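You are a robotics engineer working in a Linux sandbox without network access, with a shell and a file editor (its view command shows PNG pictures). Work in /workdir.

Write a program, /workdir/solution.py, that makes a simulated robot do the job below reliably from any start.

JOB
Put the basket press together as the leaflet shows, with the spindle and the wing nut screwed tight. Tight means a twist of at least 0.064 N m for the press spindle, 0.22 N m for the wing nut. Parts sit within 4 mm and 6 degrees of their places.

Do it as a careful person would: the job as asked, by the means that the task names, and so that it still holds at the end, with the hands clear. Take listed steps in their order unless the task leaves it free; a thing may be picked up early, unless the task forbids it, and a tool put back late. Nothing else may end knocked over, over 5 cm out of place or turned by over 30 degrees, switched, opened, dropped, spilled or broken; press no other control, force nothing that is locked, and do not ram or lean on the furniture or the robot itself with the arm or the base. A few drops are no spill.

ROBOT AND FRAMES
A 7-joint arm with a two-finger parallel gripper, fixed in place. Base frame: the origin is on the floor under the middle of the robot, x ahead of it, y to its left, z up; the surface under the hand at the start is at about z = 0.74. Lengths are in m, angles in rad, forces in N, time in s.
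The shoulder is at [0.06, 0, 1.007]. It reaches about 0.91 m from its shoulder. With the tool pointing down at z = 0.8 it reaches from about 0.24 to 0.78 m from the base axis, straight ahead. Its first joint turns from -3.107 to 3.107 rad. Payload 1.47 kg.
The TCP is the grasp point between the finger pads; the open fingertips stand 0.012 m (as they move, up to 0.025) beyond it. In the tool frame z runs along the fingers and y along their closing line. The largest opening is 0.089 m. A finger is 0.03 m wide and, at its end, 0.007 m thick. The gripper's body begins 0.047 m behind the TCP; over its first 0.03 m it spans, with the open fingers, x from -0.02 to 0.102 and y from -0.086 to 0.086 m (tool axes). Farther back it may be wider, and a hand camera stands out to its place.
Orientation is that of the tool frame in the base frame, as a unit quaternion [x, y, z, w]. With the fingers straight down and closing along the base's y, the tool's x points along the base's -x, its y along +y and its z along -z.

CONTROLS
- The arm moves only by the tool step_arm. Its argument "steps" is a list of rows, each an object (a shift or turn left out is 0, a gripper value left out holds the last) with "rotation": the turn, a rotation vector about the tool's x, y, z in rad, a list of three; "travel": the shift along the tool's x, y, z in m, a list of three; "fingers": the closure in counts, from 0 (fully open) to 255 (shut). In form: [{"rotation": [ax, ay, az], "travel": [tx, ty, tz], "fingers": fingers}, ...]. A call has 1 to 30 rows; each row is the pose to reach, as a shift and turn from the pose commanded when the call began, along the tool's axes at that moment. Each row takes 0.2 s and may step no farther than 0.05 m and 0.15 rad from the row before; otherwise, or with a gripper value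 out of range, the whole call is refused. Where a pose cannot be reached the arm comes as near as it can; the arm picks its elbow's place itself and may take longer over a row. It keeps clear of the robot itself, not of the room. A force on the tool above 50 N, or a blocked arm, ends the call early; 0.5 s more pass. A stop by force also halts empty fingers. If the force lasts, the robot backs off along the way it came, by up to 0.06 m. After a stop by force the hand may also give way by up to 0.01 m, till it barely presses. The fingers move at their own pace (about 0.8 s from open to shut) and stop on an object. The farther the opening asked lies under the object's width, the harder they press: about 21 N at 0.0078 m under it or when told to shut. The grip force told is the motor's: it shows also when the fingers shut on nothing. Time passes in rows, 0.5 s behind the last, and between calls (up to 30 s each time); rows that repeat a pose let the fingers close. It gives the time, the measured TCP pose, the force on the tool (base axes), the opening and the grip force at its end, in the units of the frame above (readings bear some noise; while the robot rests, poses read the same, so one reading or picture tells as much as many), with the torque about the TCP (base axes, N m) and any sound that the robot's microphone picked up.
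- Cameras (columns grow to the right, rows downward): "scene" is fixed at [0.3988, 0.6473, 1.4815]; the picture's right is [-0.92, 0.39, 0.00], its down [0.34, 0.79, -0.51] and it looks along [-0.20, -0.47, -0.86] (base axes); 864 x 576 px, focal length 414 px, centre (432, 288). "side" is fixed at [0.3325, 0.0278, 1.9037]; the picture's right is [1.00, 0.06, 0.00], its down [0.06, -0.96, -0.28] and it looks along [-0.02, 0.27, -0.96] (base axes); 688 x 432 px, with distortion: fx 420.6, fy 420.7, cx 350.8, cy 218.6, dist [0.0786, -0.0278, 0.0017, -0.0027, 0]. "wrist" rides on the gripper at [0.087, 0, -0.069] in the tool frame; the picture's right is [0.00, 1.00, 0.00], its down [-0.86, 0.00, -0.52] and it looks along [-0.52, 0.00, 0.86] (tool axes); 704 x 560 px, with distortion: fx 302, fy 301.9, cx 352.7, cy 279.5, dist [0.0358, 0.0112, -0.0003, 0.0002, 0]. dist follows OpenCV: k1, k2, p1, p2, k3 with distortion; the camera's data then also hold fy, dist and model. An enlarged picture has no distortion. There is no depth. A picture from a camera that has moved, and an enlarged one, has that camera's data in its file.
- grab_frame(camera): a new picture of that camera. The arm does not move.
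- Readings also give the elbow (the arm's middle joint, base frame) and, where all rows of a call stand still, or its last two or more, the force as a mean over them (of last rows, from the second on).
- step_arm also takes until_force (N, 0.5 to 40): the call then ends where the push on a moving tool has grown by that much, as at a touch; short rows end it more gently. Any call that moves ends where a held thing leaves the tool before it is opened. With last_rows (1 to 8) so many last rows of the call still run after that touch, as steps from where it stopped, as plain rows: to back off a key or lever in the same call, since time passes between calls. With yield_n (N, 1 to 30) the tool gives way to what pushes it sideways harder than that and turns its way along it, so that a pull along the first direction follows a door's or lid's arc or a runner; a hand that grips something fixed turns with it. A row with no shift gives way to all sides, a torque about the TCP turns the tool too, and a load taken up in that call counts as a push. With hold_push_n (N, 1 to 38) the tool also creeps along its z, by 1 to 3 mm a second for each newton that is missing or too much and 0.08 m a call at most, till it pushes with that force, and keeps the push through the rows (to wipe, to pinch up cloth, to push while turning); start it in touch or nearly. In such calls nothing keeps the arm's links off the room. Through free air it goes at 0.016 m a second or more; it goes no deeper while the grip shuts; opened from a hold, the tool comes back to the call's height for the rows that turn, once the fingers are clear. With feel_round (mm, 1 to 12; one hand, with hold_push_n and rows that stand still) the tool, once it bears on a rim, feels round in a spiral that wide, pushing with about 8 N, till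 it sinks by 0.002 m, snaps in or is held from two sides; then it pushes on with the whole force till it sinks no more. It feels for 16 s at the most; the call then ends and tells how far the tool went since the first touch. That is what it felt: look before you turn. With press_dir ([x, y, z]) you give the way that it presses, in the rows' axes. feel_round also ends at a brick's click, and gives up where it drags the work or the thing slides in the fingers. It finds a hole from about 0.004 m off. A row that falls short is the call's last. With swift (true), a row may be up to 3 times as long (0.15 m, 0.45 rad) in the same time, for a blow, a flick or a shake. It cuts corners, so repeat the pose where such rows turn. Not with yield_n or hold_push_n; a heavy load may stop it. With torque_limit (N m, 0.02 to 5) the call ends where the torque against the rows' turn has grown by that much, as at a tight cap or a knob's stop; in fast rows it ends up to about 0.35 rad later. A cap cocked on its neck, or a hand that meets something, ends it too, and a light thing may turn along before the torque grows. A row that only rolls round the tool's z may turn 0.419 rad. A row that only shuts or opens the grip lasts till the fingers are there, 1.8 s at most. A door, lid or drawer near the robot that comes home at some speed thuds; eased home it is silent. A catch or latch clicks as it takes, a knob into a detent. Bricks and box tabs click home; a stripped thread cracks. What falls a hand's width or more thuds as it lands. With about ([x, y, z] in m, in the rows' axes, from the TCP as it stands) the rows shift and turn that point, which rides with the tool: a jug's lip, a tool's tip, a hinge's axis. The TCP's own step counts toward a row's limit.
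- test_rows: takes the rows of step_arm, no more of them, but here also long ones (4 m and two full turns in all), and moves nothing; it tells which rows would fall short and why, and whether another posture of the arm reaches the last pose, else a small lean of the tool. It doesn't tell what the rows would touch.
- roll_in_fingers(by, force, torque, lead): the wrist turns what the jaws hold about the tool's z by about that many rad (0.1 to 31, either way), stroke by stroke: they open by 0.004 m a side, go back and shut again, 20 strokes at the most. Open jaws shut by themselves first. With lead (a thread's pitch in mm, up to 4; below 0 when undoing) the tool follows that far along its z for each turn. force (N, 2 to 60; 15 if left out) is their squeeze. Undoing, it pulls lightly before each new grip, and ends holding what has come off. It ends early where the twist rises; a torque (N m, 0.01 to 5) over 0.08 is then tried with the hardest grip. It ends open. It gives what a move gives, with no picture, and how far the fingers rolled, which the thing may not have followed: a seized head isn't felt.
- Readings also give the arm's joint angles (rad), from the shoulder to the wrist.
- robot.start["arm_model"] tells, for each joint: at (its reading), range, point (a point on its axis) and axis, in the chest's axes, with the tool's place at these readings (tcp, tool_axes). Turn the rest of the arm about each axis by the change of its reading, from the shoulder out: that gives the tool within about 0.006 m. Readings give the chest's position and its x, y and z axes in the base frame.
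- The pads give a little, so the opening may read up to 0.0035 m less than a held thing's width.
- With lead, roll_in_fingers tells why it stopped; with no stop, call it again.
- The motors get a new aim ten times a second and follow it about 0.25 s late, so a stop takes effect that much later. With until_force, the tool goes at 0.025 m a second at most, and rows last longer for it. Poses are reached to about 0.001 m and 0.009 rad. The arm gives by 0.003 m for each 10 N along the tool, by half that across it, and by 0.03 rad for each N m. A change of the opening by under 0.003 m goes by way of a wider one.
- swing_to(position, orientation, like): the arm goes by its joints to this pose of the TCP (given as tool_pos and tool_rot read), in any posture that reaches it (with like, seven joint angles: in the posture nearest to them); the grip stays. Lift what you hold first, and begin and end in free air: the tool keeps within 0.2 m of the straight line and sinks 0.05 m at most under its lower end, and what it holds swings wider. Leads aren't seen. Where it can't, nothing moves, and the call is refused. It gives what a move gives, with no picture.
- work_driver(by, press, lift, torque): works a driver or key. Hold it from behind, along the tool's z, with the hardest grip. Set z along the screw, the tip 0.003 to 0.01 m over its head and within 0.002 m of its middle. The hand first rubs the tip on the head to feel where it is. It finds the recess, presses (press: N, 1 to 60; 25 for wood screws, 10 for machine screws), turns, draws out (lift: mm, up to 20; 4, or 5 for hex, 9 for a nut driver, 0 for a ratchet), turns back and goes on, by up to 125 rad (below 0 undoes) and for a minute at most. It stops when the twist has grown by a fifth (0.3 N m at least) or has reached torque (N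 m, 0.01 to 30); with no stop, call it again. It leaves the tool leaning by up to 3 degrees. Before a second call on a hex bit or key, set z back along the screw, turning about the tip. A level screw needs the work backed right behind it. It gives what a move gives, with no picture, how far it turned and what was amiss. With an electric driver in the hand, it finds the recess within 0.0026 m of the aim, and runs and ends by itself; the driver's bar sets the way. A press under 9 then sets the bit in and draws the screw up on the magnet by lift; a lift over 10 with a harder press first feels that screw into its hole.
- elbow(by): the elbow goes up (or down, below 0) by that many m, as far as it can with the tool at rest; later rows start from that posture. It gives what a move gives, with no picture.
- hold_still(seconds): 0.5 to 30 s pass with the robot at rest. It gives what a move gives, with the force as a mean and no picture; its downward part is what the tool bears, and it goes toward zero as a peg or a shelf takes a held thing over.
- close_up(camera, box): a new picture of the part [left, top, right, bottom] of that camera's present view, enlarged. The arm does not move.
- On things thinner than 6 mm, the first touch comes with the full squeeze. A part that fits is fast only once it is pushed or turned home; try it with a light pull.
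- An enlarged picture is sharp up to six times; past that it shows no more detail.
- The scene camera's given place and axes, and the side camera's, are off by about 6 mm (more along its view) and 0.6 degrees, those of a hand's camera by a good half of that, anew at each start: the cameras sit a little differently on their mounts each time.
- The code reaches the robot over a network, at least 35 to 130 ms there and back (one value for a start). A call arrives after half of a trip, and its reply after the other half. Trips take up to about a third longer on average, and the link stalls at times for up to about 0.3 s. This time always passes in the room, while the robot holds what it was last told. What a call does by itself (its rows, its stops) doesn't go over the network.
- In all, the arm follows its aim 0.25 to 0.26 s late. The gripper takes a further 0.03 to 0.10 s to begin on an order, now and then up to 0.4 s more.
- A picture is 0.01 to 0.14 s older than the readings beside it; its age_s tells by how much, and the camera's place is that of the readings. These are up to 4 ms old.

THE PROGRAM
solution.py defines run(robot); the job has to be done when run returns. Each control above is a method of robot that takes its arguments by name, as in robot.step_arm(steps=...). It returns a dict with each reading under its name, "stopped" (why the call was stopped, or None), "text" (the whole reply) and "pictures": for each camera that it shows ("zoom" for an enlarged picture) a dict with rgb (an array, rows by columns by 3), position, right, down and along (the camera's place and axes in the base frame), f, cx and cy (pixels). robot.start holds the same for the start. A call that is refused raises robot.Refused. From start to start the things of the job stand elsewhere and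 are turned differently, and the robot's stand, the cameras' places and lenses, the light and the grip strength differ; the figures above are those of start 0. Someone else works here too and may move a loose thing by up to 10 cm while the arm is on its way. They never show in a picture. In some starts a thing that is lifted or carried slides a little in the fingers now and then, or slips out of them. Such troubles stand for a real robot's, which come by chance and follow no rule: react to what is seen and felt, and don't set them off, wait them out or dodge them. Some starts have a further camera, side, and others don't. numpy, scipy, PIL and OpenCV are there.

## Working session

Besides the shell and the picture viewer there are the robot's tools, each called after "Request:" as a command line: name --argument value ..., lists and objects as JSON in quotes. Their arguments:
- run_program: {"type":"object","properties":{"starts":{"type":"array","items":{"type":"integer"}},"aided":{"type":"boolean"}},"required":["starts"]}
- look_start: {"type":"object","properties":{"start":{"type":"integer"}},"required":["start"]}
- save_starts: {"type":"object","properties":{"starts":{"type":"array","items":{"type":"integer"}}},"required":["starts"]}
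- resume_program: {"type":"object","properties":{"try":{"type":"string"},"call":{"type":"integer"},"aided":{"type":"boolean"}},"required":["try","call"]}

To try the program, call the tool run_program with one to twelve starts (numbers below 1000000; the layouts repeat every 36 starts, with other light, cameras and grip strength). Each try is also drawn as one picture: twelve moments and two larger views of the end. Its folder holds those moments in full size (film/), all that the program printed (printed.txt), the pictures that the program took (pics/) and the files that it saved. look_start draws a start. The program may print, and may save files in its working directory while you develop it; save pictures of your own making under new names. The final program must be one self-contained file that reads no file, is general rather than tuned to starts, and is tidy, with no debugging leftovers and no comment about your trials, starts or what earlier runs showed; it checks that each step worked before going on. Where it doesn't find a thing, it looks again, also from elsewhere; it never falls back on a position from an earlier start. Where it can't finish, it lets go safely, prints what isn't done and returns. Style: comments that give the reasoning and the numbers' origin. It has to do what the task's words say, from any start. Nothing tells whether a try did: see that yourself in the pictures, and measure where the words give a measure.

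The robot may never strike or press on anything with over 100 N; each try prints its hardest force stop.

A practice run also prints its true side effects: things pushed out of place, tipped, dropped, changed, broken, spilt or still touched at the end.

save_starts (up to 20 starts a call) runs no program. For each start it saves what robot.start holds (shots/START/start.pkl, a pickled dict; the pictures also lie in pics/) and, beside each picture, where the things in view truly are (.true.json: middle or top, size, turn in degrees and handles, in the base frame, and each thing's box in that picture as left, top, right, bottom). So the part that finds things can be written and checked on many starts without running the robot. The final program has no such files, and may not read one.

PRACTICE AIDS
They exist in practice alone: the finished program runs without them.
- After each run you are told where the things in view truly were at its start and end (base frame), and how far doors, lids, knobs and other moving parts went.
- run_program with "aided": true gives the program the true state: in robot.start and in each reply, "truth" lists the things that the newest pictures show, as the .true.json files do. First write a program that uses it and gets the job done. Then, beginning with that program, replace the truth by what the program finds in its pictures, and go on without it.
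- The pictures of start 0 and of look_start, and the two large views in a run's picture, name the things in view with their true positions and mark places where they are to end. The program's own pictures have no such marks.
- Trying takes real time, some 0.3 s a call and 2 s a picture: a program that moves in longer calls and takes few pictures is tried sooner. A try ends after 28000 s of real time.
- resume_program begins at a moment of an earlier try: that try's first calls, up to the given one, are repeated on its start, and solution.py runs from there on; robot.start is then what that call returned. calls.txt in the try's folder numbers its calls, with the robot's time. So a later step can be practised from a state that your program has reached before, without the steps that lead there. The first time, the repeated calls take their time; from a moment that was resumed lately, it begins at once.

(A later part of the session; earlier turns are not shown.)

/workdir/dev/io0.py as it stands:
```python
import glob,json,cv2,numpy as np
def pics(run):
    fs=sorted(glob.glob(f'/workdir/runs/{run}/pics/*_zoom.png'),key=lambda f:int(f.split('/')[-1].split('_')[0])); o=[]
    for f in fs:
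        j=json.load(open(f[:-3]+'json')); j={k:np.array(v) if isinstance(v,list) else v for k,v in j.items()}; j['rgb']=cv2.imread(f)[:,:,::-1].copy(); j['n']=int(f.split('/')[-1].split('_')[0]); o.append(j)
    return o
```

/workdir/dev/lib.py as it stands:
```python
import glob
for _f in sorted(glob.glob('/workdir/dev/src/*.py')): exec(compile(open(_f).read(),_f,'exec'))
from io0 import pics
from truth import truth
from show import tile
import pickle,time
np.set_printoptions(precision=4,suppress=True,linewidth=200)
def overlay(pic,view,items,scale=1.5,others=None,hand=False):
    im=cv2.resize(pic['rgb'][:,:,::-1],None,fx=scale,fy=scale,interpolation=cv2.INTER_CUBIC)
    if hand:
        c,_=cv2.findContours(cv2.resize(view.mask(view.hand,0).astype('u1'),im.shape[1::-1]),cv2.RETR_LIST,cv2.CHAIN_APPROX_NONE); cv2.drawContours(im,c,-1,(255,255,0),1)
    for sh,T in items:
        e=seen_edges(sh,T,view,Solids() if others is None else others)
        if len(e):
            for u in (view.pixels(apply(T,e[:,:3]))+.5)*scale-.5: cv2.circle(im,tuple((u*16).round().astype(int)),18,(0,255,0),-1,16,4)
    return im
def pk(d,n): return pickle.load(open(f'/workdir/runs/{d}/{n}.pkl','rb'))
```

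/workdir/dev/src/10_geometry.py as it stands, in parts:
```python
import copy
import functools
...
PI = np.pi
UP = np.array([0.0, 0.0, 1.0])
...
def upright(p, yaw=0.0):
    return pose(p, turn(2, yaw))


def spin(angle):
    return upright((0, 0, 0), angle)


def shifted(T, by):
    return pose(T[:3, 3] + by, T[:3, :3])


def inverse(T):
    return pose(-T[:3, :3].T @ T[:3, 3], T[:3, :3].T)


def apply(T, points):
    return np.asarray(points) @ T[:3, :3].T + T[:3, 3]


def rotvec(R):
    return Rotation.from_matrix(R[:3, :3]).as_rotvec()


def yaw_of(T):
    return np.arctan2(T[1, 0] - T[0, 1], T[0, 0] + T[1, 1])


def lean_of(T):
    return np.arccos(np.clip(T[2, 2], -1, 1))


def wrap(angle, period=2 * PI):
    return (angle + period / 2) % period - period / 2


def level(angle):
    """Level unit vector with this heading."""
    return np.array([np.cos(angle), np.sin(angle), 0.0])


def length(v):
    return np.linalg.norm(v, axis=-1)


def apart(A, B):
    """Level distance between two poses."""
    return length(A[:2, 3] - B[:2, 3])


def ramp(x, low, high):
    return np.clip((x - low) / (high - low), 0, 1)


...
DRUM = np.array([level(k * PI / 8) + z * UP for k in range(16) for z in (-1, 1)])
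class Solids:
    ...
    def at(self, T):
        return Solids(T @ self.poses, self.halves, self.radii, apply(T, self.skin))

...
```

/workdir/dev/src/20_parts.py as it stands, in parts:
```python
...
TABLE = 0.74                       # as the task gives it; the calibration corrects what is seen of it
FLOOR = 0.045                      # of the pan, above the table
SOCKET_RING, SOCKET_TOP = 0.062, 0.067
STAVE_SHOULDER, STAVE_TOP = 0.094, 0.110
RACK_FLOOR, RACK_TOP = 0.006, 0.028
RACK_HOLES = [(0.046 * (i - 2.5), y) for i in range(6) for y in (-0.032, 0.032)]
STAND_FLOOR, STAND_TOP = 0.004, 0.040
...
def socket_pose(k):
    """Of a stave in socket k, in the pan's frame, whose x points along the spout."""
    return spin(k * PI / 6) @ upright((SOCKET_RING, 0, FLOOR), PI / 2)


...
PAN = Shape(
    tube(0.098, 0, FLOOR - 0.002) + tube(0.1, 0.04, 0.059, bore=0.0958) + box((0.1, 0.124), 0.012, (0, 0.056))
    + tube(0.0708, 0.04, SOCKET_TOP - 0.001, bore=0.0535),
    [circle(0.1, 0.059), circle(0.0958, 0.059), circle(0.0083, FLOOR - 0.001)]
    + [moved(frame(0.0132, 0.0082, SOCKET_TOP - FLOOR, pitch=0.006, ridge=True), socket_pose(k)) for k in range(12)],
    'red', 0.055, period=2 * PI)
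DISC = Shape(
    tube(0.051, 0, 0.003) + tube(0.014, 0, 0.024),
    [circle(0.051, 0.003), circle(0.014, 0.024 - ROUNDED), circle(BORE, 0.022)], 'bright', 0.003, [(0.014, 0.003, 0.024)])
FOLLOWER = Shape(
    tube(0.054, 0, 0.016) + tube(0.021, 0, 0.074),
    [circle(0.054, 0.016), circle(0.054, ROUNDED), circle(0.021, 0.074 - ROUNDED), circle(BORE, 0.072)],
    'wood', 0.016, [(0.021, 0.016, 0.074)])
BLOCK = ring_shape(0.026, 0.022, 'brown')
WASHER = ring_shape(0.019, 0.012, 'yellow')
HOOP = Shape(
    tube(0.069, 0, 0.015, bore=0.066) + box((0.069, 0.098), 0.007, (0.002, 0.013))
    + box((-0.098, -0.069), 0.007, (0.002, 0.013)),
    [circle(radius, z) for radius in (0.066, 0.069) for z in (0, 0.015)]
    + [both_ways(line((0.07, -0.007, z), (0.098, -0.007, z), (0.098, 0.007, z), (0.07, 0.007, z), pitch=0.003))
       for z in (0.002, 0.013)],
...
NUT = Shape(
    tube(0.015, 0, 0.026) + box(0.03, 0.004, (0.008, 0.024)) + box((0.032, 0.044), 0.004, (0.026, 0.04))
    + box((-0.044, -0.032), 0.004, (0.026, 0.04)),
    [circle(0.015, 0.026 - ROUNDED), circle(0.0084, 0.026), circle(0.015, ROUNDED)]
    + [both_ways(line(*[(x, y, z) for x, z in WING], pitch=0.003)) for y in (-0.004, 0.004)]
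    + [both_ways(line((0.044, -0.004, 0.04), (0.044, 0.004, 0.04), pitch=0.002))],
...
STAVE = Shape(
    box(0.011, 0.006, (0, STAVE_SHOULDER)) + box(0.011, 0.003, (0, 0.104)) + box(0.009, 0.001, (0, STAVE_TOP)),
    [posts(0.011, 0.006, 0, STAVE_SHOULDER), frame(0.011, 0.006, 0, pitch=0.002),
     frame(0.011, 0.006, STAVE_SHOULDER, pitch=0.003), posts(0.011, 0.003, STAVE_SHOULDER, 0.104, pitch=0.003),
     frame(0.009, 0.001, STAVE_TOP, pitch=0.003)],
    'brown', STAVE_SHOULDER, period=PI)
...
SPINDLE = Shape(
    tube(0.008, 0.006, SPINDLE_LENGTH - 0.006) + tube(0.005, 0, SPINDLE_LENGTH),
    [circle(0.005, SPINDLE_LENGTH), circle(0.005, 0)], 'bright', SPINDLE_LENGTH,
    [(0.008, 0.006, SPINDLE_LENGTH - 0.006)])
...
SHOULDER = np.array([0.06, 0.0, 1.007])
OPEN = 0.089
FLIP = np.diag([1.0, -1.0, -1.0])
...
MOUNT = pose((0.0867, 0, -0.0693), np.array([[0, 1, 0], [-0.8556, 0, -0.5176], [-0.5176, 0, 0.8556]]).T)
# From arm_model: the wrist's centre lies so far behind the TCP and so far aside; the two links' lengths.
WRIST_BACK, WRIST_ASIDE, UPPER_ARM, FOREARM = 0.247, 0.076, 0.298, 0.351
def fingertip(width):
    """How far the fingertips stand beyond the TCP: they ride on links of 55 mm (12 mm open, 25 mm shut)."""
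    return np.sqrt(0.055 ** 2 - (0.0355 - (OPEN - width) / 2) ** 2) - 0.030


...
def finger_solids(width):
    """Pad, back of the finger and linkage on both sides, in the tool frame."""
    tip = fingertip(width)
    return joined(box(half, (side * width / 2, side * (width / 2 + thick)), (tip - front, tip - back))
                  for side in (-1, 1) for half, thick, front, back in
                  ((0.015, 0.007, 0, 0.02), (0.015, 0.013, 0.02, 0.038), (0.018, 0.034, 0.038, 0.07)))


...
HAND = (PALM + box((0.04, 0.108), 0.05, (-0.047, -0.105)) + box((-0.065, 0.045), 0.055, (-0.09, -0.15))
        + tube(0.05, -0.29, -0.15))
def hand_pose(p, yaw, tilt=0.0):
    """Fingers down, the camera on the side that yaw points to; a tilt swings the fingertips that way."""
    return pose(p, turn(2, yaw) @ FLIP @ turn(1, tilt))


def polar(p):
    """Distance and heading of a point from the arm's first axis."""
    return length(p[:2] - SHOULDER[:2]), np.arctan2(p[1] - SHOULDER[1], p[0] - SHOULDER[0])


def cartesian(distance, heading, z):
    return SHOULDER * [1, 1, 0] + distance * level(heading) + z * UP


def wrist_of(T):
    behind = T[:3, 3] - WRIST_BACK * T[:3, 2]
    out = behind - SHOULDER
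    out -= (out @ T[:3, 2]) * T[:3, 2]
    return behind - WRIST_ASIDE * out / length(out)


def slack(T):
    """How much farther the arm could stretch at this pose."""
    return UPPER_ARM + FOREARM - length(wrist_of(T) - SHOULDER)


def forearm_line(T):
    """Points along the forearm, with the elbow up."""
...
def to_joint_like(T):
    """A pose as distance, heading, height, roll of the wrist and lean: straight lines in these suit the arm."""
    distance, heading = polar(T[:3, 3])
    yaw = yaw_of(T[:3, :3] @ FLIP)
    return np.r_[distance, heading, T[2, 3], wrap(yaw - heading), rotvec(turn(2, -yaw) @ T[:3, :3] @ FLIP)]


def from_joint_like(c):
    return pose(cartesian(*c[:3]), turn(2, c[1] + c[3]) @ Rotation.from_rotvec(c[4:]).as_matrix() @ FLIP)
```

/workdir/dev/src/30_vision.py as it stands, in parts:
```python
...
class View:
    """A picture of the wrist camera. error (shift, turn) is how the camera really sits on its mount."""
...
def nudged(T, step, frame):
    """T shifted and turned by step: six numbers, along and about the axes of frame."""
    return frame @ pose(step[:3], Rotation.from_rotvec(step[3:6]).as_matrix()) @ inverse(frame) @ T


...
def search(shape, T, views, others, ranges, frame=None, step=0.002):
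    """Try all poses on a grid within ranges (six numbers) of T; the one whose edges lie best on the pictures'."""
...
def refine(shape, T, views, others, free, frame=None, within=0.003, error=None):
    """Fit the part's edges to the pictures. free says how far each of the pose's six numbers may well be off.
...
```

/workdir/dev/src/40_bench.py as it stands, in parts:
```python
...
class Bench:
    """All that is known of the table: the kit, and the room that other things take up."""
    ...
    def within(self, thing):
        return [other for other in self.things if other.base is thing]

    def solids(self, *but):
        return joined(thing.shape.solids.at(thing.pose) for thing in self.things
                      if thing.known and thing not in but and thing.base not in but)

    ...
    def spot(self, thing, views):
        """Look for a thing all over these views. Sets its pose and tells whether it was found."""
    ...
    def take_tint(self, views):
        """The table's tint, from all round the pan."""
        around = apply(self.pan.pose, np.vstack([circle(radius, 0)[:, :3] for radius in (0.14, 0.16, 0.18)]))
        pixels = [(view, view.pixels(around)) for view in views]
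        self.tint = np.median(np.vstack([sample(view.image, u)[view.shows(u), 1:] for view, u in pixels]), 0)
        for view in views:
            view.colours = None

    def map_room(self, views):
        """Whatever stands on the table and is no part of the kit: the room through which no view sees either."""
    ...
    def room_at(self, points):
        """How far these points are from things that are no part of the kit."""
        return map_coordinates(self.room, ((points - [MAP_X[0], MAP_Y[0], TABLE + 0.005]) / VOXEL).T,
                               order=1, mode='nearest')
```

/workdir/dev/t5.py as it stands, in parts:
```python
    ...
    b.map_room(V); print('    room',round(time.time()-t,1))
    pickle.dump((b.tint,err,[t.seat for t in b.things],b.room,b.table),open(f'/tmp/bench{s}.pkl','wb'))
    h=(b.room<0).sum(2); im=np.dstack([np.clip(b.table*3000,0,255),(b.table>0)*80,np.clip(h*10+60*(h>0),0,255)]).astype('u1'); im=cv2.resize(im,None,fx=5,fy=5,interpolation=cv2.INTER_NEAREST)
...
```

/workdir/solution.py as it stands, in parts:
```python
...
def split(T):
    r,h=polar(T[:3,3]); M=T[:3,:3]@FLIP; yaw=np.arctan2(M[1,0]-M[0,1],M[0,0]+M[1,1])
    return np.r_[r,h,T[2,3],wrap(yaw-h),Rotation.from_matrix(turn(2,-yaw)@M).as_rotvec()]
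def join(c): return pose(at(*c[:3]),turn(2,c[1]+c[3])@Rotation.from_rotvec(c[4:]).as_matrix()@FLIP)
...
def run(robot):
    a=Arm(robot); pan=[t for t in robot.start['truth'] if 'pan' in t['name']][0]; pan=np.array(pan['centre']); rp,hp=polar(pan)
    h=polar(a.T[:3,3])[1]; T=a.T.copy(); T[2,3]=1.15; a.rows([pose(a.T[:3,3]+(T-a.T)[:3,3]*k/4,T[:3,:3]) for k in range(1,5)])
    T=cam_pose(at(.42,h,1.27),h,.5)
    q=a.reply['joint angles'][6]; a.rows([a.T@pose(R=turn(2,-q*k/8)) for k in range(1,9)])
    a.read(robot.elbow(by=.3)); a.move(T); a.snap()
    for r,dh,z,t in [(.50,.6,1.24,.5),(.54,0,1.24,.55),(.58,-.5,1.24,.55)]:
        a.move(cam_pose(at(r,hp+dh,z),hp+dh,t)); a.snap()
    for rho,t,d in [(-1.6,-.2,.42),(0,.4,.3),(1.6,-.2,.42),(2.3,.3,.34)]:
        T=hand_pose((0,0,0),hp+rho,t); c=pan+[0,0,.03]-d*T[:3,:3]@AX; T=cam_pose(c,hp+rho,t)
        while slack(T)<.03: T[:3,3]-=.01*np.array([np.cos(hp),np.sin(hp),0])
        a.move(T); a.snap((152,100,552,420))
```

```bash
cd /workdir/dev; cat > src/50_arm.py <<'EOF'


# ---------------------------------------------------------------------------
# Moving
# ---------------------------------------------------------------------------

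LEAST_SLACK = 0.008     # a fully stretched arm is clumsy
MOST_ROLL = 2.3         # of the hand against the arm: the last joint's 3.1 rad, less what the elbow's swing takes
MOST_LEAN = 1.1


class Mishap(Exception):
    """A step went wrong; it may be tried again."""


def eased(T, pivot):
    """T, or if the arm can't reach that, T leaning outward about pivot (tool frame) till it can."""
    frame = upright(apply(T, pivot), polar(T[:3, 3])[1])
    for _ in range(100):
        if slack(T) >= LEAST_SLACK:
            break
        T = nudged(T, np.r_[0, 0, 0, 0, -0.008, 0], frame)
    return T


def straight(A, B):
    """Poses close together on the straight way from A to B."""
    step = np.r_[(inverse(A) @ B)[:3, 3], rotvec(inverse(A) @ B)]
    count = int(max(length(step[:3]) / 0.001, length(step[3:]) / 0.01)) + 1
    return [nudged(A, step * k / count, A) for k in range(1, count + 1)]


def swung(A, B, pitch):
    """Poses about pitch apart on the way from A to B that the arm's joints like best."""
    a, b = to_joint_like(A), to_joint_like(B)
    count = int(max(length((b - a)[:3] * [1, max(a[0], b[0]), 1]), 0.25 * length((b - a)[3:])) / pitch) + 1
    return [from_joint_like(c) for c in np.linspace(a, b, count + 1)[1:]]


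class Arm:
    def __init__(self, robot):
        self.robot = robot
        self.error = np.zeros(6)       # how the camera sits on its mount
        self.bias = np.zeros(3)        # of the pose readings against the camera's place, by which all is measured
        self.pivot = np.zeros(3)       # the foot of what is held, in the tool frame
        self.read(robot.start)

    def read(self, reply):
        self.reply, self.width = reply, reply['gripper_width']
        self.told = pose(reply['tool_pos'], Rotation.from_quat(reply['tool_rot']).as_matrix())
        return reply.get('stopped')

    @property
    def pose(self):
        return shifted(self.told, self.bias)

    def step(self, rows, **how):
        """Rows as poses in the tool frame. Tells why the call was stopped, if it was."""
        steps = [dict(travel=row[:3, 3].tolist(), rotation=rotvec(row).tolist()) for row in rows]
        return self.read(self.robot.step_arm(steps=steps, **how))

    def follow(self, path, pace=0.045, **how):
        """Go along a path of close poses, in rows as long as pace and the robot allow."""
        rows = [self.pose]
        for T, after in zip(path, path[1:]):
            way = inverse(rows[-1]) @ after
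            if length(way[:3, 3]) > pace or length(rotvec(way)) > 0.135:
                rows.append(T)
        rows = rows[1:] + path[-1:]
        for first in range(0, len(rows), 30):
            if self.step([inverse(self.pose) @ T for T in rows[first:first + 30]], **how):
                return self.reply['stopped']
        return None

    def line(self, T, pace=0.02, **how):
        return self.follow([eased(one, self.pivot) for one in straight(self.pose, T)], pace, **how)

    def lift(self, by, **how):
        return self.line(shifted(self.pose, by * UP), **how)

    def settle(self, T):
        """A move ends 1 to 3 mm off; go after what is left."""
        for _ in range(3):
            left = inverse(self.pose) @ eased(T, self.pivot)
            if length(apply(left, self.pivot) - self.pivot) < 0.0005 and length(rotvec(left)) < 0.006:
                break
            self.line(T)

    def roll(self, angle, sink=0.0, **how):
        """Turn about the tool's own z, which may go 0.419 rad a row; 0.14 where the twist is watched."""
        count = int(abs(angle) / (0.14 if how else 0.41)) + 1
        return self.step([upright(sink * k / count * UP, angle * k / count) for k in range(1, count + 1)], **how)

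    def fingers(self, width):
        counts = int(round(255 * (1 - np.clip(width / OPEN, 0, 1))))
        self.read(self.robot.step_arm(steps=[dict(fingers=counts)]))

    def raise_elbow(self):
        """The arm lets its elbow drift aside, which uses up the wrist's roll and brings the forearm low."""
        if forearm_line(self.pose)[-1, 2] - self.reply['elbow'][2] > 0.025:
            self.read(self.robot.elbow(by=0.3))

    def look(self, points=None):
        """A picture of the wrist camera, enlarged round these points, or whole."""
        low, high = np.zeros(2), np.array(PICTURE, float)
        if points is not None:
            local = apply(inverse(self.pose @ MOUNT), points)
            pixels = np.clip(local[:, :2] / np.maximum(local[:, 2:], 0.02) * FOCUS + high / 2, low, high)
            size = high * np.clip(((np.ptp(pixels, axis=0) + 60) / high).max(), 0.4, 1)
            low = np.clip((pixels.min(0) + pixels.max(0) - size) / 2, 0, high - size)
            high = low + size
        reply = self.robot.close_up(camera='wrist', box=[int(edge) for edge in (*low, *high)])
        view = View(reply['pictures']['zoom'], self.width, self.error)
        self.bias = view.tool[:3, 3] - self.told[:3, 3]
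        return view
EOF
python3 - <<'EOF'
s=open('/workdir/dev/src/20_parts.py').read()
s=s.replace("# From arm_model:","PICTURE, FOCUS = (704, 560), 302\n# From arm_model:")
open('/workdir/dev/src/20_parts.py','w').write(s)
EOF
cat > src/60_plan.py <<'EOF'


# ---------------------------------------------------------------------------
# Choosing grips and ways
# ---------------------------------------------------------------------------

# seat: the tool in the part's frame; width: of the part there; opening: of the jaws beforehand;
# skew: by so much the part will turn as the jaws close.
Grip = collections.namedtuple('Grip', 'seat width opening skew')
# seat: the part in the frame of base (None: the table); entry: from so far above its seat something guides it;
# short: it may be let go so far above its seat, and slides down the rest.
Goal = collections.namedtuple('Goal', 'base seat entry short', defaults=[0.0])

ALL_ROUND = np.arange(24) * PI / 12
TILTS = np.radians([0, 4, 8, 14, 20, 28, 36, 44, 52, 60])


def grips_at(xy, yaws, width, floor, tilts=(*TILTS, *-TILTS[1:6]), play=0.009):
    """Grips with the pads on the part at xy, and the fingers' lowest corner at floor above its underside.

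    The pads are set by a point 11 mm behind the fingertips, so that a leaning hand too has the part
    well within them. play is the room on each side before they close.
    """
    grips = []
    for yaw, tilt in itertools.product(yaws, tilts):
        T = hand_pose((*xy, floor + 0.011 * np.cos(tilt) + 0.015 * abs(np.sin(tilt))), yaw, tilt)
        grips.append(Grip(T @ pose((0.011 - fingertip(width)) * UP), width, width + 2 * play, 0.0))
    return grips


def wall_grips(radius, width, floor):
    """Grips across a round wall; its curve adds to the width that flat pads meet."""
    return [grip for angle in ALL_ROUND for grip in grips_at(
        radius * level(angle)[:2], [angle - PI / 2, angle + PI / 2], width + 0.015 ** 2 / (2 * radius), floor)]


# Each part is taken as low as the fingers may go, both where it stands and where it belongs.
GRIPS = {
    DISC: grips_at((0, 0), ALL_ROUND, 0.028, 0.006),
    STAVE: grips_at((0, 0), [0, PI], 0.012, 0.069),
    HOOP: [grip for ear in (-1, 1) for grip in grips_at((ear * 0.0865, 0), [0, PI], 0.014, 0.002)],
    FOLLOWER: grips_at((0, 0), ALL_ROUND, 0.042, 0.054),
    SPINDLE: grips_at((0, 0), ALL_ROUND, 0.016, 0.162),
    BLOCK: grips_at((0, 0), ALL_ROUND, 0.052, 0.003),
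    WASHER: grips_at((0, 0), ALL_ROUND, 0.038, 0.002),
    NUT: grips_at((0, 0), [0, PI], 0.030, 0.005),
    PAN: wall_grips(0.0979, 0.0042, FLOOR + 0.002),
}
# Good enough to bring a far part nearer, though not to fit it.
FETCHING = {
    HOOP: wall_grips(0.0667, 0.003, 0.002),
    NUT: [grip._replace(opening=OPEN, skew=skew) for grip in GRIPS[NUT] for skew in (-0.9, -0.6, -0.3, 0.3, 0.6, 0.9)],
}


def pose_of(goal):
    return goal.seat if goal.base is None else goal.base.pose @ goal.seat


def strain(T, rise):
    """How ill it suits the arm to work at T and up to rise above it; infinite if it can't."""
    lean, roll = np.arccos(min(1, -T[2, 2])), abs(wrap(yaw_of(T[:3, :3] @ FLIP) - polar(T[:3, 3])[1]))
    spare = min(slack(T), slack(shifted(T, rise * UP)))
    if spare < LEAST_SLACK or roll > MOST_ROLL or lean > MOST_LEAN or polar(wrist_of(T))[0] < 0.12:
        return np.inf
    return lean + 0.03 * roll ** 2 + 0.1 * ramp(-spare, -0.025, -LEAST_SLACK)


def clearances(bench, kit, hand, T):
    """How far the hand at T and the forearm keep from the kit, and from other things."""
    hand, forearm = hand.at(T), forearm_line(T)
    return (min(kit.gap(hand), kit.distance(forearm).min() - 0.06, forearm[:, 2].min() - TABLE - 0.055),
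            min(bench.room_at(hand.skin).min(), bench.room_at(forearm).min() - 0.06))


def crowding(bench, kit, T, width):
    """How tight it is for the hand to come down to T; infinite if it would touch the kit or the table.

    Other things are known only roughly, so they make a pose dear but never rule it out.
    """
    if HAND.at(T).skin[:, 2].min() < TABLE + 0.008:
        return np.inf
    hand = HAND + finger_solids(round(width, 3))
    gap, room = np.min([clearances(bench, kit, hand, shifted(T, rise * UP)) for rise in (0, 0.015, 0.04, 0.08)], 0)
    return np.inf if gap < 0.001 else 0.6 * ramp(-gap, -0.012, 0) + 3 * ramp(-room, -0.03, 0.03) ** 2


def choose(bench, thing, grips, goals, held=False):
    """The grip and the goal that suit the arm best, or None if none will do."""
    kits = {'take': bench.solids(thing), 'give': bench.solids(thing)}
    depth = {bench.rack: RACK_TOP - RACK_FLOOR, bench.stand: STAND_TOP - STAND_FLOOR}.get(thing.base, 0)
    known = {}

    def once(function, T, *more):
        key = (function, np.round(T, 4).tobytes(), *more)
        if key not in known:
            known[key] = function(T, *more)
        return known[key]

    def tight(T, width):
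        return crowding(bench, kits['take'], T, width)

    options, places = [], [shifted(pose_of(goal), goal.short * UP) for goal in goals]
    for grip in grips:
        take = thing.pose @ spin(grip.skew) @ grip.seat
        first = 0 if held else strain(take, depth) + 0.1 * abs(grip.skew)
        if first < np.inf:
            options += [(first + once(strain, place @ grip.seat, goal.entry - goal.short), grip, take, goal, place)
                        for goal, place in zip(goals, places)]
    best, least = None, np.inf
    for cost, grip, take, goal, place in sorted(options, key=lambda option: option[0]):
        if cost >= least:
            break
        cost += 0 if held else once(tight, take, grip.opening)
        if cost < least:
            cost += once(tight, place @ grip.seat, grip.width + LET_GO)
        if cost < least:
            best, least = (grip, goal), cost
    return best


LET_GO = 0.007      # by so much the jaws open to let go: more than the pads' give, less than the staves' spacing


def way_to(bench, kit, hand, pivot, start, end):
    """Corners of a way up, across and down: the lowest on which all keeps well clear."""
    best, most = None, -np.inf
    lowest = max(start[2, 3], end[2, 3])
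    for top in lowest + np.arange(0, max(0.01, 1.24 - lowest), 0.025):
        above = [shifted(T, (top - T[2, 3]) * UP) for T in (start, end)]
        across = [eased(T, pivot) for T in [above[0], *swung(*above, 0.025)]]
        clear = min(min(clearances(bench, kit, hand, T)) for T in across)
        if clear > most + 0.003:
            best, most = above, clear
        if clear > 0.025:
            break
    return [start, *best, end]


def free_spots(bench, thing):
    """Goals on bare table in easy reach, as far from all else as may be."""
    cells = np.stack(np.meshgrid(MAP_X[::5], MAP_Y[::5], [TABLE], indexing='ij'), -1)[:, :, 0]
    reach = length(cells[..., :2] - SHOULDER[:2])
    usable = (reach > 0.36) & (reach < 0.62) & (bench.table > thing.shape.radius + 0.025)
    cells = cells[usable]
    room = np.minimum(bench.solids(thing).distance(cells + 0.01 * UP), bench.room_at(cells)) - thing.shape.radius
    score = np.minimum(room, 0.12) - 0.05 * length(cells - thing.pose[:3, 3])
    spots = []
    while len(spots) < 4 and (room > 0.015).any():
        spots.append(cells[np.where(room > 0.015, score, -np.inf).argmax()])
        room[length(cells - spots[-1]) < 0.06] = 0
    return [Goal(None, upright(spot, yaw), 0.0) for spot in spots for yaw in ALL_ROUND[::2]]
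EOF
sed -i 's/^import copy$/import collections\nimport copy/' src/10_geometry.py
cat > src/70_job.py <<'EOF'


# ---------------------------------------------------------------------------
# The job
# ---------------------------------------------------------------------------

class GiveUp(Exception):
    """The job can't be finished."""


class Job:
    def __init__(self, robot):
        self.arm, self.bench = Arm(robot), Bench()
        self.held = self.grip = None

    # ----- getting about -----

    def travel(self, T):
        """Through free air to T."""
        arm, hand = self.arm, HAND + finger_solids(round(self.arm.width, 3))
        if self.held:
            hand += self.held.shape.solids.at(self.held.seat)
        corners = [arm.pose, T]
        if self.bench.room is not None:
            corners = way_to(self.bench, self.bench.solids(self.held), hand, arm.pivot, arm.pose, T)
        path = [eased(one, arm.pivot) for A, B in zip(corners, corners[1:]) for one in swung(A, B, 0.004)]
        self.expect(arm.follow(path))

    def expect(self, stopped):
        if stopped:
            raise Mishap(stopped)

    def view_from(self, point, roll, tilt, distance):
        """A picture with this point in its middle."""
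        T = hand_pose(point, polar(point)[1] + roll, tilt)
        T = shifted(T, point - apply(T @ MOUNT, distance * UP))
        self.travel(T)
        return self.arm.look(apply(pose(point), 0.1 * DRUM * [1.3, 1.3, 0.3]))

    def overview(self, distance, heading, z=1.24):
        """A picture straight down from high above everything."""
        self.travel(hand_pose(cartesian(distance, heading, z - 0.1), heading, 0.52))
        return self.arm.look()

    # ----- finding things -----

    def survey(self):
        arm, bench = self.arm, self.bench
        # The wrist may begin turned far round: unwind it high above the table.
        self.expect(arm.lift(max(0.01, 1.15 - arm.pose[2, 3])))
        self.expect(arm.roll(-arm.reply['joint angles'][6]))
        arm.raise_elbow()

        views, first = [], polar(arm.pose[:3, 3])[1]
        for heading in (first, 0.4, -0.4, 1.2, -1.2):
            views.append(self.overview(0.42, heading, 1.27))
            bench.tint = np.median(views[-1].image[:300, :, 1:], (0, 1))
            if bench.spot(bench.pan, views[-1:]):
                break
        else:
            raise GiveUp('the pan is nowhere to be seen')
        centre, heading = bench.pan.pose[:3, 3] + FLOOR * UP, polar(bench.pan.pose[:3, 3])[1]
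        views += [self.overview(0.5, heading + 0.7), self.overview(0.56, heading), self.overview(0.58, heading - 0.55)]
        views += [self.view_from(centre, roll, 0.0, 0.46) for roll in (-1.6, 1.6)]
        self.calibrate(views)

        for distance, aside in [(0.4, -0.9), (0.4, 1.0), (0.68, 0.45), (0.68, -0.35), (0.3, 0.0), (None, None)]:
            missing = [thing for thing in bench.things if thing.base is None and not thing.known
                       and not bench.spot(thing, views)]
            if not missing:
                break
            if distance is None:
                raise GiveUp('not found: ' + ', '.join(thing.name for thing in missing))
            views.append(self.overview(distance, heading + aside))
        bench.map_room(views)
        # Now that it is known where the hand may go, views from as near as the work will be.
        self.calibrate(views + [self.view_from(centre, roll, 0.3, 0.31) for roll in (2.2, 0.0)])

    def calibrate(self, views):
        self.bench.take_tint(views)
        error = self.bench.calibrate(views)
        if error is None:
            raise GiveUp("the pictures of the pan don't agree")
        self.arm.error = error

    def track(self, thing, view):
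        """Bring the pose of a thing on the table up to date. Tells whether the view shows it."""
        T, support = self.bench.fit(thing, thing.pose, [view], 0.005)
        log('track', thing.name, support, 1000 * (T - thing.pose)[:2, 3], wrap(yaw_of(T) - yaw_of(thing.pose)))  #dev
        if support > SURE:
            thing.put(T)
        return support > SURE

    def find(self, thing):
        """Look for a thing that isn't where it was: from above that place, then from farther round."""
        distance, heading = polar(thing.pose[:3, 3])
        views = []
        for nearer, aside in [(0, 0), (0.1, 0.3), (0.1, -0.3), (0.25, 0.7), (0.25, -0.7)]:
            views.append(self.overview(np.clip(distance - nearer, 0.35, 0.66), heading + aside))
            if self.bench.spot(thing, views[-2:]):
                return
        raise GiveUp(f'the {thing.name} is nowhere to be seen')

    def in_hand(self, view):
        """How the held part really sits: the pads leave it free to slide and turn between them only."""
        thing, kit = self.held, self.bench.solids(self.held)
        T = search(thing.shape, view.tool @ thing.seat, [view], kit, [0.006, 0, 0.008, 0, 0.12, 0], view.tool, 0.0015)
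        T, support = refine(thing.shape, T, [view], kit, [0.003, 0.001, 0.003, 0.01, 0.05, 0.01], view.tool, 0.002)
        d = inverse(view.tool) @ T @ inverse(thing.seat)  #dev
        log('in hand', thing.name, support, 1000 * d[:3, 3], np.degrees(rotvec(d)))  #dev
        if support > 0.7 * SURE:
            thing.put(inverse(view.tool) @ T, self.arm)
            self.arm.pivot = thing.seat[:3, 3]
        return support > 0.7 * SURE

    # ----- taking and placing -----

    def plan(self, thing, goals):
        """A grip and one of these goals; or, where no grip serves both ends, a place on the way to change it."""
        bench, grips = self.bench, GRIPS[thing.shape]
        choice = choose(bench, thing, grips, goals) or choose(
            bench, thing, grips + FETCHING.get(thing.shape, []), self.stopovers(thing))
        if not choice:
            raise GiveUp(f"the {thing.name} stands where the hand can't take it")
        return choice

    def stopovers(self, thing):
        bench = self.bench
        if thing.shape is SPINDLE:
            return [Goal(bench.stand, upright(STAND_FLOOR * UP, yaw), STAND_TOP - STAND_FLOOR) for yaw in ALL_ROUND]
        if thing.shape is not STAVE:
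            return free_spots(bench, thing)
        holes = [upright((*hole, RACK_FLOOR), yaw) for hole in RACK_HOLES for yaw in (0, PI)]
        return [Goal(bench.rack, hole, RACK_TOP - RACK_FLOOR) for hole in holes
                if all(apart(hole, other.seat) > 0.01 for other in bench.within(bench.rack))
                and polar(apply(bench.rack.pose, hole[:3, 3]))[0] < 0.67]

    def take(self, thing, goals):
        """Grip a thing where it stands. Gives the goal that the grip was chosen for."""
        arm, whole = self.arm, thing.base or thing
        for _ in range(4):
            grip, goal = self.plan(thing, goals)
            planned = thing.pose
            T = planned @ spin(grip.skew) @ grip.seat
            log('take', thing.name, planned[:3, 3], 'pick', to_joint_like(T), 'place', to_joint_like(pose_of(goal) @ grip.seat), goal.base and goal.base.name)  #dev
            # From here on down the fingers pass the part's top.
            passing = (planned[2, 3] + thing.shape.height + 0.004
                       - finger_solids(round(grip.opening, 3)).at(T).skin[:, 2].min())
            arm.fingers(grip.opening)
            self.travel(shifted(T, max(0.07, passing + 0.03) * UP))
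            if not self.track(whole, arm.look()):
                self.find(whole)
            elif apart(planned, thing.pose) < 0.008:
                break
        else:
            raise Mishap(f"the {thing.name} isn't where it seemed")
        T = thing.pose @ spin(grip.skew) @ grip.seat
        self.expect(arm.line(shifted(T, passing * UP), until_force=8))
        arm.settle(shifted(T, passing * UP))
        self.expect(arm.line(T, until_force=6))
        arm.settle(T)
        arm.fingers(grip.width - 0.012)        # 8 mm under the width gives the full squeeze
        log('gripped', 1000 * arm.width, 1000 * (arm.pose - T)[:3, 3], arm.reply['wrist_force'])  #dev
        if not -0.0035 < arm.width - grip.width < 0.002:
            arm.fingers(grip.opening)
            raise Mishap(f'the fingers missed the {thing.name}')
        self.grip = grip
        return goal

    def pick(self, thing, goals):
        goal = self.take(thing, goals)
        arm = self.arm
        depth = 0.012 + (0 if thing.base is None else thing.base.shape.height - thing.seat[2, 3])
        seat = inverse(arm.pose) @ thing.pose @ spin(self.grip.skew)
        seat[1, 3] = inverse(self.grip.seat)[1, 3]          # the jaws have centred it
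        thing.put(seat, arm)
        self.held, arm.pivot = thing, seat[:3, 3]
        self.expect(arm.lift(depth, pace=0.008))
        return goal

    def hold_at(self, goal, rise):
        """The tool's pose that has the held part so far above its goal."""
        return shifted(pose_of(goal), rise * UP) @ inverse(self.held.seat)

    def aim(self, goal):
        """Bring the held part over its goal, and see both in one picture."""
        arm, base = self.arm, goal.base
        for _ in range(4):
            top = TABLE + 0.02 if base is None else self.bench.whole(base).solids.at(base.pose).skin[:, 2].max()
            self.travel(self.hold_at(goal, top + 0.02 - pose_of(goal)[2, 3]))
            planned = pose_of(goal)
            points = [thing.shape.solids.at(thing.pose).skin for thing in (self.held, base) if thing]
            view = arm.look(np.vstack(points))
            if not self.in_hand(view):
                raise Mishap(f"the {self.held.name} doesn't sit in the fingers as it was taken")
            if base and not self.track(base, view):
                self.find(base)
            elif apart(planned, pose_of(goal)) < 0.008:
                return
        raise Mishap(f"the {base.name} isn't where it seemed")

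    def above(self, goal):
        """How far the held part is above its seat."""
        return self.held.pose[2, 3] - pose_of(goal)[2, 3]

    def lower(self, goal):
        """Set the held part into its seat. Tells whether it got there."""
        arm = self.arm
        mouth = self.hold_at(goal, goal.entry + 0.004)
        self.expect(arm.line(mouth, until_force=6))
        arm.settle(mouth)
        mark('mouth', self, goal)  #dev
        end = goal.short or -0.002
        stopped = arm.line(self.hold_at(goal, end), pace=0.003, until_force=5)
        log('lowered', stopped, 1000 * self.above(goal), 1000 * (self.held.pose - pose_of(goal))[:2, 3], arm.reply['wrist_force'])  #dev
        if self.above(goal) > goal.short + 0.002:
            arm.step([np.eye(4)] * 5, hold_push_n=8, yield_n=2, press_dir=(-arm.pose[2, :3]).tolist())
            log('pushed', arm.reply['stopped'], 1000 * self.above(goal), 1000 * (self.held.pose - pose_of(goal))[:2, 3], arm.reply['wrist_force'])  #dev
        return self.above(goal) < goal.short + 0.002

    def let_go(self, goal):
        arm, thing = self.arm, self.held
        arm.fingers(self.grip.width + LET_GO)
        thing.put(goal.seat, goal.base)
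        self.held, arm.pivot = None, np.zeros(3)

    def withdraw(self, thing):
        tips = finger_solids(round(self.arm.width, 3)).at(self.arm.pose).skin[:, 2].min()
        self.expect(self.arm.lift(thing.pose[2, 3] + thing.shape.height + 0.03 - tips, pace=0.012))

    def seated(self, thing):
        """Whether a picture shows the part in its seat: within 3 mm and 4 degrees, less than the task allows."""
        base = thing.base
        view = self.arm.look(np.vstack([one.shape.solids.at(one.pose).skin for one in (thing, base) if one]))
        self.track(base or thing, view)
        others = self.bench.solids(thing)
        T = search(thing.shape, thing.pose, [view], others, [0, 0, 0.008, 0, 0, 0])
        T, support = refine(thing.shape, T, [view], others, [0.001, 0.001, 0.003, 0.03, 0.03, 0.03])
        log('seated', thing.name, support, 1000 * (T - thing.pose)[:3, 3], np.degrees(rotvec(T @ inverse(thing.pose))))  #dev
        return support > 0.6 * SURE and length((T - thing.pose)[:3, 3]) < 0.003 and lean_of(T) < 0.07

    def fit(self, thing, goals):
        """Put a part in one of these goals."""
        for _ in range(3):
            mark('fit ' + thing.name, self)  #dev
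            goal = self.pick(thing, goals)
            self.aim(goal)
            if not self.lower(goal):
                raise Mishap('stuck')
            self.let_go(goal)
            self.withdraw(thing)
            self.seated(thing)
            self.arm.raise_elbow()
            if goal.base is self.bench.pan:
                return

    def stack(self, thing, z, top, short=0.0):
        """Put a round part on the press's axis, with its underside at z; from top on down it is guided."""
        self.fit(thing, [Goal(self.bench.pan, upright(z * UP, yaw), top - z, short) for yaw in ALL_ROUND])

    def fit_staves(self):
        bench = self.bench
        while len(bench.within(bench.pan)) < 13:
            # From the far side round to the near one, so that only the last has to go in between two.
            sockets = [socket_pose(k) for k in range(12)
                       if all(apart(socket_pose(k), stave.seat) > 0.01 for stave in bench.within(bench.pan))]
            socket = max(sockets, key=lambda seat: polar(apply(bench.pan.pose, seat[:3, 3]))[0])
            stave = min(bench.within(bench.rack), key=lambda stave: polar(stave.pose[:3, 3])[0])
            self.fit(stave, [Goal(bench.pan, socket @ spin(yaw), SOCKET_TOP - FLOOR) for yaw in (0, PI)])

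    def work(self):
        bench = self.bench
        if bench.room is None:
            self.survey()
        if bench.disc.base is None:
            self.stack(bench.disc, FLOOR, SOCKET_TOP)
        self.fit_staves()
        if bench.hoop.base is None:
            self.fit(bench.hoop, [Goal(bench.pan, upright((FLOOR + STAVE_SHOULDER) * UP, yaw), STAVE_TOP - STAVE_SHOULDER)
                                  for yaw in (PI / 2, -PI / 2)])
        if bench.follower.base is None:
            self.stack(bench.follower, FLOOR + DISC.height, FLOOR + STAVE_TOP)
        mark('end', self)  #dev


def run(robot):
    robot = Counted(robot)  #dev
    job = Job(robot)
    if resumed(job): return  #dev
    job.work()
EOF
cat > devtail.py <<'EOF'


import pickle, base64, zlib, time
np.set_printoptions(precision=3, suppress=True, linewidth=200)
CALLS = [RESUME_CALL]
class Counted:
    def __init__(s, robot): s._r = robot; s.start = robot.start; s.Refused = robot.Refused; Counted.last = robot.start
    def __getattr__(s, name):
        def call(**kw):
            r = getattr(s._r, name)(**kw); CALLS[0] += 1
            if 'tool_pos' in r: Counted.last = r
            if 'fell short' in r['text'] or 'falls short' in r['text'] or 'ound' in r['text'].split('\n')[-1] or (r.get('stopped') and not ('until_force' in kw or 'torque_limit' in kw)): log('!!', name, [l for l in r['text'].split('\n') if not l.startswith(('t:', 'tool_', 'wrist_f', 'moment', 'grip', 'joint', 'elbow', 'chest'))])
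            return r
        return call
def log(*a):
    print(f'[{CALLS[0]} {Counted.last["t"]:.0f}]', *[f'{x:.2f}' if isinstance(x, (float, np.floating)) else np.round(x, 3 if np.abs(x).max() < 3.2 else 1) if isinstance(x, (np.ndarray,)) else x for x in a], flush=True)
def ref(job, t): return None if t is None else 'arm' if t is job.arm else job.bench.things.index(t)
def deref(job, i): return None if i is None else job.arm if i == 'arm' else job.bench.things[i]
def mark(name, job, goal=None):
    b = job.bench
    st = dict(things=[(t.seat, ref(job, t.base)) for t in b.things], tint=b.tint, table=b.table.astype('f2'), room=np.minimum(b.room, .12).astype('f2'), error=job.arm.error, bias=job.arm.bias,
              pivot=job.arm.pivot, held=ref(job, job.held), grip=job.grip and tuple(job.grip), goal=goal and (ref(job, goal.base), *goal[1:]), extra={k: getattr(job, k) for k in EXTRA if hasattr(job, k)})
    open(f'state_{CALLS[0]}.z', 'wb').write(zlib.compress(pickle.dumps(st)))
    if name != 'mouth': log('==', name, 'q', np.array(Counted.last['joint angles']).round(1))
EXTRA = ['tight', 'done']
def load(job, blob):
    st = pickle.loads(zlib.decompress(blob)); b = job.bench
    for t, (seat, base) in zip(b.things, st['things']): t.put(seat, deref(job, base))
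    b.tint, b.table, b.room = st['tint'], st['table'].astype(float), st['room'].astype(float)
    job.arm.error, job.arm.bias, job.arm.pivot = st['error'], st['bias'], st['pivot']
    job.held = deref(job, st['held']); job.grip = st['grip'] and Grip(*st['grip'])
    for k, v in st['extra'].items(): setattr(job, k, v)
    return st['goal'] and Goal(deref(job, st['goal'][0]), *st['goal'][1:])
def resumed(job):
    goal = load(job, base64.b64decode(RESUME)) if RESUME else None
    if 'experiment' in globals():
        experiment(job, goal); return True
EOF
cat > build.py <<'EOF'
"""build.py final | dev [RUN CALL] [x=experiment.py]"""
import sys,glob,base64,re
src=''.join(open(f).read() for f in sorted(glob.glob('/workdir/dev/src/*.py')))
a=[x for x in sys.argv[1:] if not x.startswith('x=')]; xs=[x[2:] for x in sys.argv if x.startswith('x=')]
if a[0]=='final': src=''.join(l for l in src.splitlines(True) if not l.rstrip().endswith('#dev'))
else:
    blob=base64.b64encode(open(f'/workdir/runs/{a[1]}/state_{a[2]}.z','rb').read()).decode() if len(a)>1 else ''
    src+=f'\nRESUME={blob!r}\nRESUME_CALL={a[2] if len(a)>1 else 0}\n'+open('/workdir/dev/devtail.py').read()+''.join(open('/workdir/dev/'+x).read() for x in xs)
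compile(src,'solution.py','exec'); open('/workdir/solution.py','w').write(src); print(len(src.splitlines()),'lines')
EOF
cat >> lib.py <<'EOF'
RESUME='';RESUME_CALL=0
exec(open('/workdir/dev/devtail.py').read())
class Fake:
    def __init__(s,T=None):
        T=hand_pose((.4,0,1.15),0) if T is None else T
        s.start=dict(tool_pos=T[:3,3],tool_rot=Rotation.from_matrix(T[:3,:3]).as_quat(),gripper_width=.089,t=0)
Counted.last={'t':0}
def state(run,call):
    job=Job(Fake()); goal=load(job,open(f'/workdir/runs/{run}/state_{call}.z','rb').read()); return job,goal
EOF
cat > t7.py <<'EOF'
from lib import *
import sys
for s in map(int,sys.argv[1:]):
    tint,err,seats,room,table=pickle.load(open(f'/tmp/bench{s}.pkl','rb'))
    job=Job(Fake()); b=job.bench; b.room,b.table=room,table
    for t,seat in zip(b.things,seats): t.seat=seat
    r,h=polar(b.pan.pose[:3,3]); print(s,'pan',round(r,3))
    if r>.635: b.pan.put(shifted(b.pan.pose,(.625-r)*level(h)))
    def fit(thing,goals):
        for _ in range(3):
            t=time.time()
            try: grip,goal=job.plan(thing,goals)
            except GiveUp as e: print('   GIVEUP',e,polar(thing.pose[:3,3])); thing.put(goals[0].seat,b.pan); return
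            A=thing.pose@spin(grip.skew)@grip.seat; B=pose_of(goal)@grip.seat; kit=b.solids(thing); t1=time.time()-t
            hand=HAND+finger_solids(round(grip.width,3))+thing.shape.solids.at(inverse(grip.seat)); t=time.time()
            w=way_to(b,kit,hand,inverse(grip.seat)[:3,3],shifted(A,.04*UP),shifted(B,(goal.entry+.02)*UP))
            lean=np.degrees(np.arccos(min(1,-A[2,2])))
            if thing.shape is not STAVE or lean>1 or goal.base is not b.pan: print(f'   {thing.name[:8]:8} r{polar(thing.pose[:3,3])[0]:.2f} lean {lean:.0f} skew {grip.skew} w{grip.width:.3f} roll {to_joint_like(A)[3]:.1f}>{to_joint_like(B)[3]:.1f} crowd {crowding(b,kit,A,grip.opening):.2f} {crowding(b,kit,B,grip.width+LET_GO):.2f} {"" if goal.base is b.pan else "FERRY"} top {w[1][2,3]:.2f} t {t1:.1f} {time.time()-t:.1f}')
            thing.put(goal.seat,goal.base)
            if goal.base is b.pan: return
    job.fit=fit
    job.stack(b.disc,FLOOR,SOCKET_TOP); job.fit_staves()
    fit(b.hoop,[Goal(b.pan, upright((FLOOR + STAVE_SHOULDER) * UP, yaw), STAVE_TOP - STAVE_SHOULDER) for yaw in (PI / 2, -PI / 2)])
    job.stack(b.follower,.069,.155); job.stack(b.spindle,.0403,.143); b.spindle.seat=pose(.0293*UP)
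    job.stack(b.blocks[0],.143,.2253,.014); job.stack(b.blocks[1],.165,.2253); job.stack(b.washer,.187,.2253)
    fit(b.nut,[Goal(b.pan,upright(.2135*UP,polar(b.pan.pose[:3,3])[1]-yaw_of(b.pan.pose)+y),.012) for y in (PI/2,-PI/2)])
EOF
python3 t5.py 0 1 9 10 20 27 28 29 32 35 >/dev/null; python3 t7.py 27 32 20
```

```text
27 pan 0.6
   drain di r0.64 lean 0 skew 0.0 w0.028 roll -0.5>-0.1 crowd 0.00 0.18  top 1.23 t 0.6 0.5
   stave    r0.71 lean 4 skew 0.0 w0.012 roll 0.6>-1.4 crowd 0.00 0.45  top 1.02 t 0.1 0.2
   hoop     r0.87 lean 28 skew 0.0 w0.014 roll 0.7>1.3 crowd 0.00 0.33  top 0.97 t 0.0 0.1
   follower r0.62 lean 0 skew 0.0 w0.042 roll -1.3>0.1 crowd 0.00 0.23  top 1.22 t 0.9 0.3
   spindle  r0.43 lean 0 skew 0.0 w0.016 roll 0.0>-0.1 crowd 0.00 0.00  top 1.11 t 0.1 0.1
   block    r0.42 lean 0 skew 0.0 w0.052 roll 0.0>-0.1 crowd 0.00 inf  top 1.04 t 1.4 0.0
   block    r0.49 lean 0 skew 0.0 w0.052 roll -0.1>0.1 crowd 0.00 0.31  top 1.04 t 1.0 0.1
   washer   r0.39 lean 0 skew 0.0 w0.038 roll -0.1>-0.1 crowd 0.00 0.46  top 1.04 t 0.9 0.0
   wing nut r0.55 lean 0 skew 0.0 w0.030 roll 0.4>-1.6 crowd 0.00 0.07  top 1.04 t 0.0 0.1
32 pan 0.669
   drain di r0.83 lean 36 skew 0.0 w0.028 roll 0.4>0.1 crowd 0.01 0.18  top 0.89 t 0.1 0.2
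   hoop     r0.67 lean 0 skew 0.0 w0.014 roll 0.9>-1.6 crowd 0.00 0.40  top 0.97 t 0.1 0.1
   follower r0.72 lean 4 skew 0.0 w0.042 roll -0.9>0.1 crowd 0.00 0.24  top 1.02 t 0.5 0.0
   spindle  r0.64 lean 0 skew 0.0 w0.016 roll 0.0>0.1 crowd 0.00 0.00  top 1.11 t 0.1 0.1
   block    r0.44 lean 0 skew 0.0 w0.052 roll 0.1>0.1 crowd 0.00 inf  top 1.04 t 1.0 0.0
   block    r0.70 lean 0 skew 0.0 w0.052 roll -0.0>0.4 crowd 0.00 0.31  top 1.04 t 0.6 0.0
   washer   r0.57 lean 0 skew 0.0 w0.038 roll 0.1>0.1 crowd 0.00 0.46  top 1.04 t 0.8 0.0
   wing nut r0.82 lean 28 skew 0.9 w0.030 roll -0.1>-0.1 crowd 0.00 0.00 FERRY top 0.84 t 0.0 0.0
   wing nut r0.48 lean 0 skew 0.0 w0.030 roll -0.1>1.6 crowd 0.00 0.07  top 1.04 t 0.0 0.0
20 pan 0.544
   drain di r0.81 lean 28 skew 0.0 w0.028 roll -0.4>0.0 crowd 0.06 0.18  top 1.24 t 0.1 0.4
   hoop     r0.64 lean 0 skew 0.0 w0.014 roll 0.1>-1.4 crowd 0.00 0.40  top 0.97 t 0.1 0.1
   follower r0.72 lean 4 skew 0.0 w0.042 roll -0.8>-0.2 crowd 0.07 0.24  top 1.12 t 0.7 0.1
   spindle  r0.64 lean 0 skew 0.0 w0.016 roll -0.1>0.0 crowd 0.00 0.00  top 1.11 t 0.1 0.1
   block    r0.58 lean 8 skew 0.0 w0.052 roll -1.3>0.0 crowd 0.01 inf  top 1.04 t 1.6 0.1
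   block    r0.63 lean 0 skew 0.0 w0.052 roll -0.1>0.3 crowd 0.00 0.31  top 1.04 t 1.0 0.1
   washer   r0.52 lean 0 skew 0.0 w0.038 roll 0.1>0.0 crowd 0.00 0.46  top 1.04 t 1.2 0.1
   wing nut r0.82 lean 36 skew 0.0 w0.030 roll 0.7>1.6 crowd 0.00 0.05  top 1.04 t 0.0 0.1
```

```bash
cd /workdir/dev; python3 - <<'EOF'
s=open('src/60_plan.py').read()
old=s[s.index("    best, most = None, -np.inf\n    lowest"):s.index("    return [start, *best, end]")]
new='''    best, most = None, -np.inf
    lowest = max(start[2, 3], end[2, 3])
    # No way can keep farther from other things than its ends do.
    allowed = np.array([0, max(0, 0.035 - min(clearances(bench, kit, hand, T)[1] for T in (start, end)))])
    for top in lowest + np.arange(0, max(0.01, 1.2 - lowest), 0.025):
        above = [shifted(T, (top - T[2, 3]) * UP) for T in (start, end)]
        across = [eased(T, pivot) for T in [above[0], *swung(*above, 0.025)]]
        clear = np.min([allowed + clearances(bench, kit, hand, T) for T in across])
        if clear > most + 0.003:
            best, most = above, clear
        if clear > 0.018:
            break
'''
s=s.replace(old,new)
s=s.replace("    kits = {'take': bench.solids(thing), 'give': bench.solids(thing)}\n","    kit = bench.solids(thing)\n").replace("kits['take']","kit")
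open('src/60_plan.py','w').write(s)
EOF
python3 t7.py 27 | head -5; python3 build.py dev
```

```text
27 pan 0.6
   drain di r0.64 lean 0 skew 0.0 w0.028 roll -0.5>-0.1 crowd 0.00 0.18  top 1.18 t 0.5 0.4
   stave    r0.71 lean 4 skew 0.0 w0.012 roll 0.6>-1.4 crowd 0.00 0.45  top 1.02 t 0.1 0.2
   hoop     r0.87 lean 28 skew 0.0 w0.014 roll 0.7>1.3 crowd 0.00 0.33  top 0.95 t 0.0 0.1
   follower r0.62 lean 0 skew 0.0 w0.042 roll -1.3>0.1 crowd 0.00 0.23  top 1.19 t 0.7 0.2
1389 lines
```

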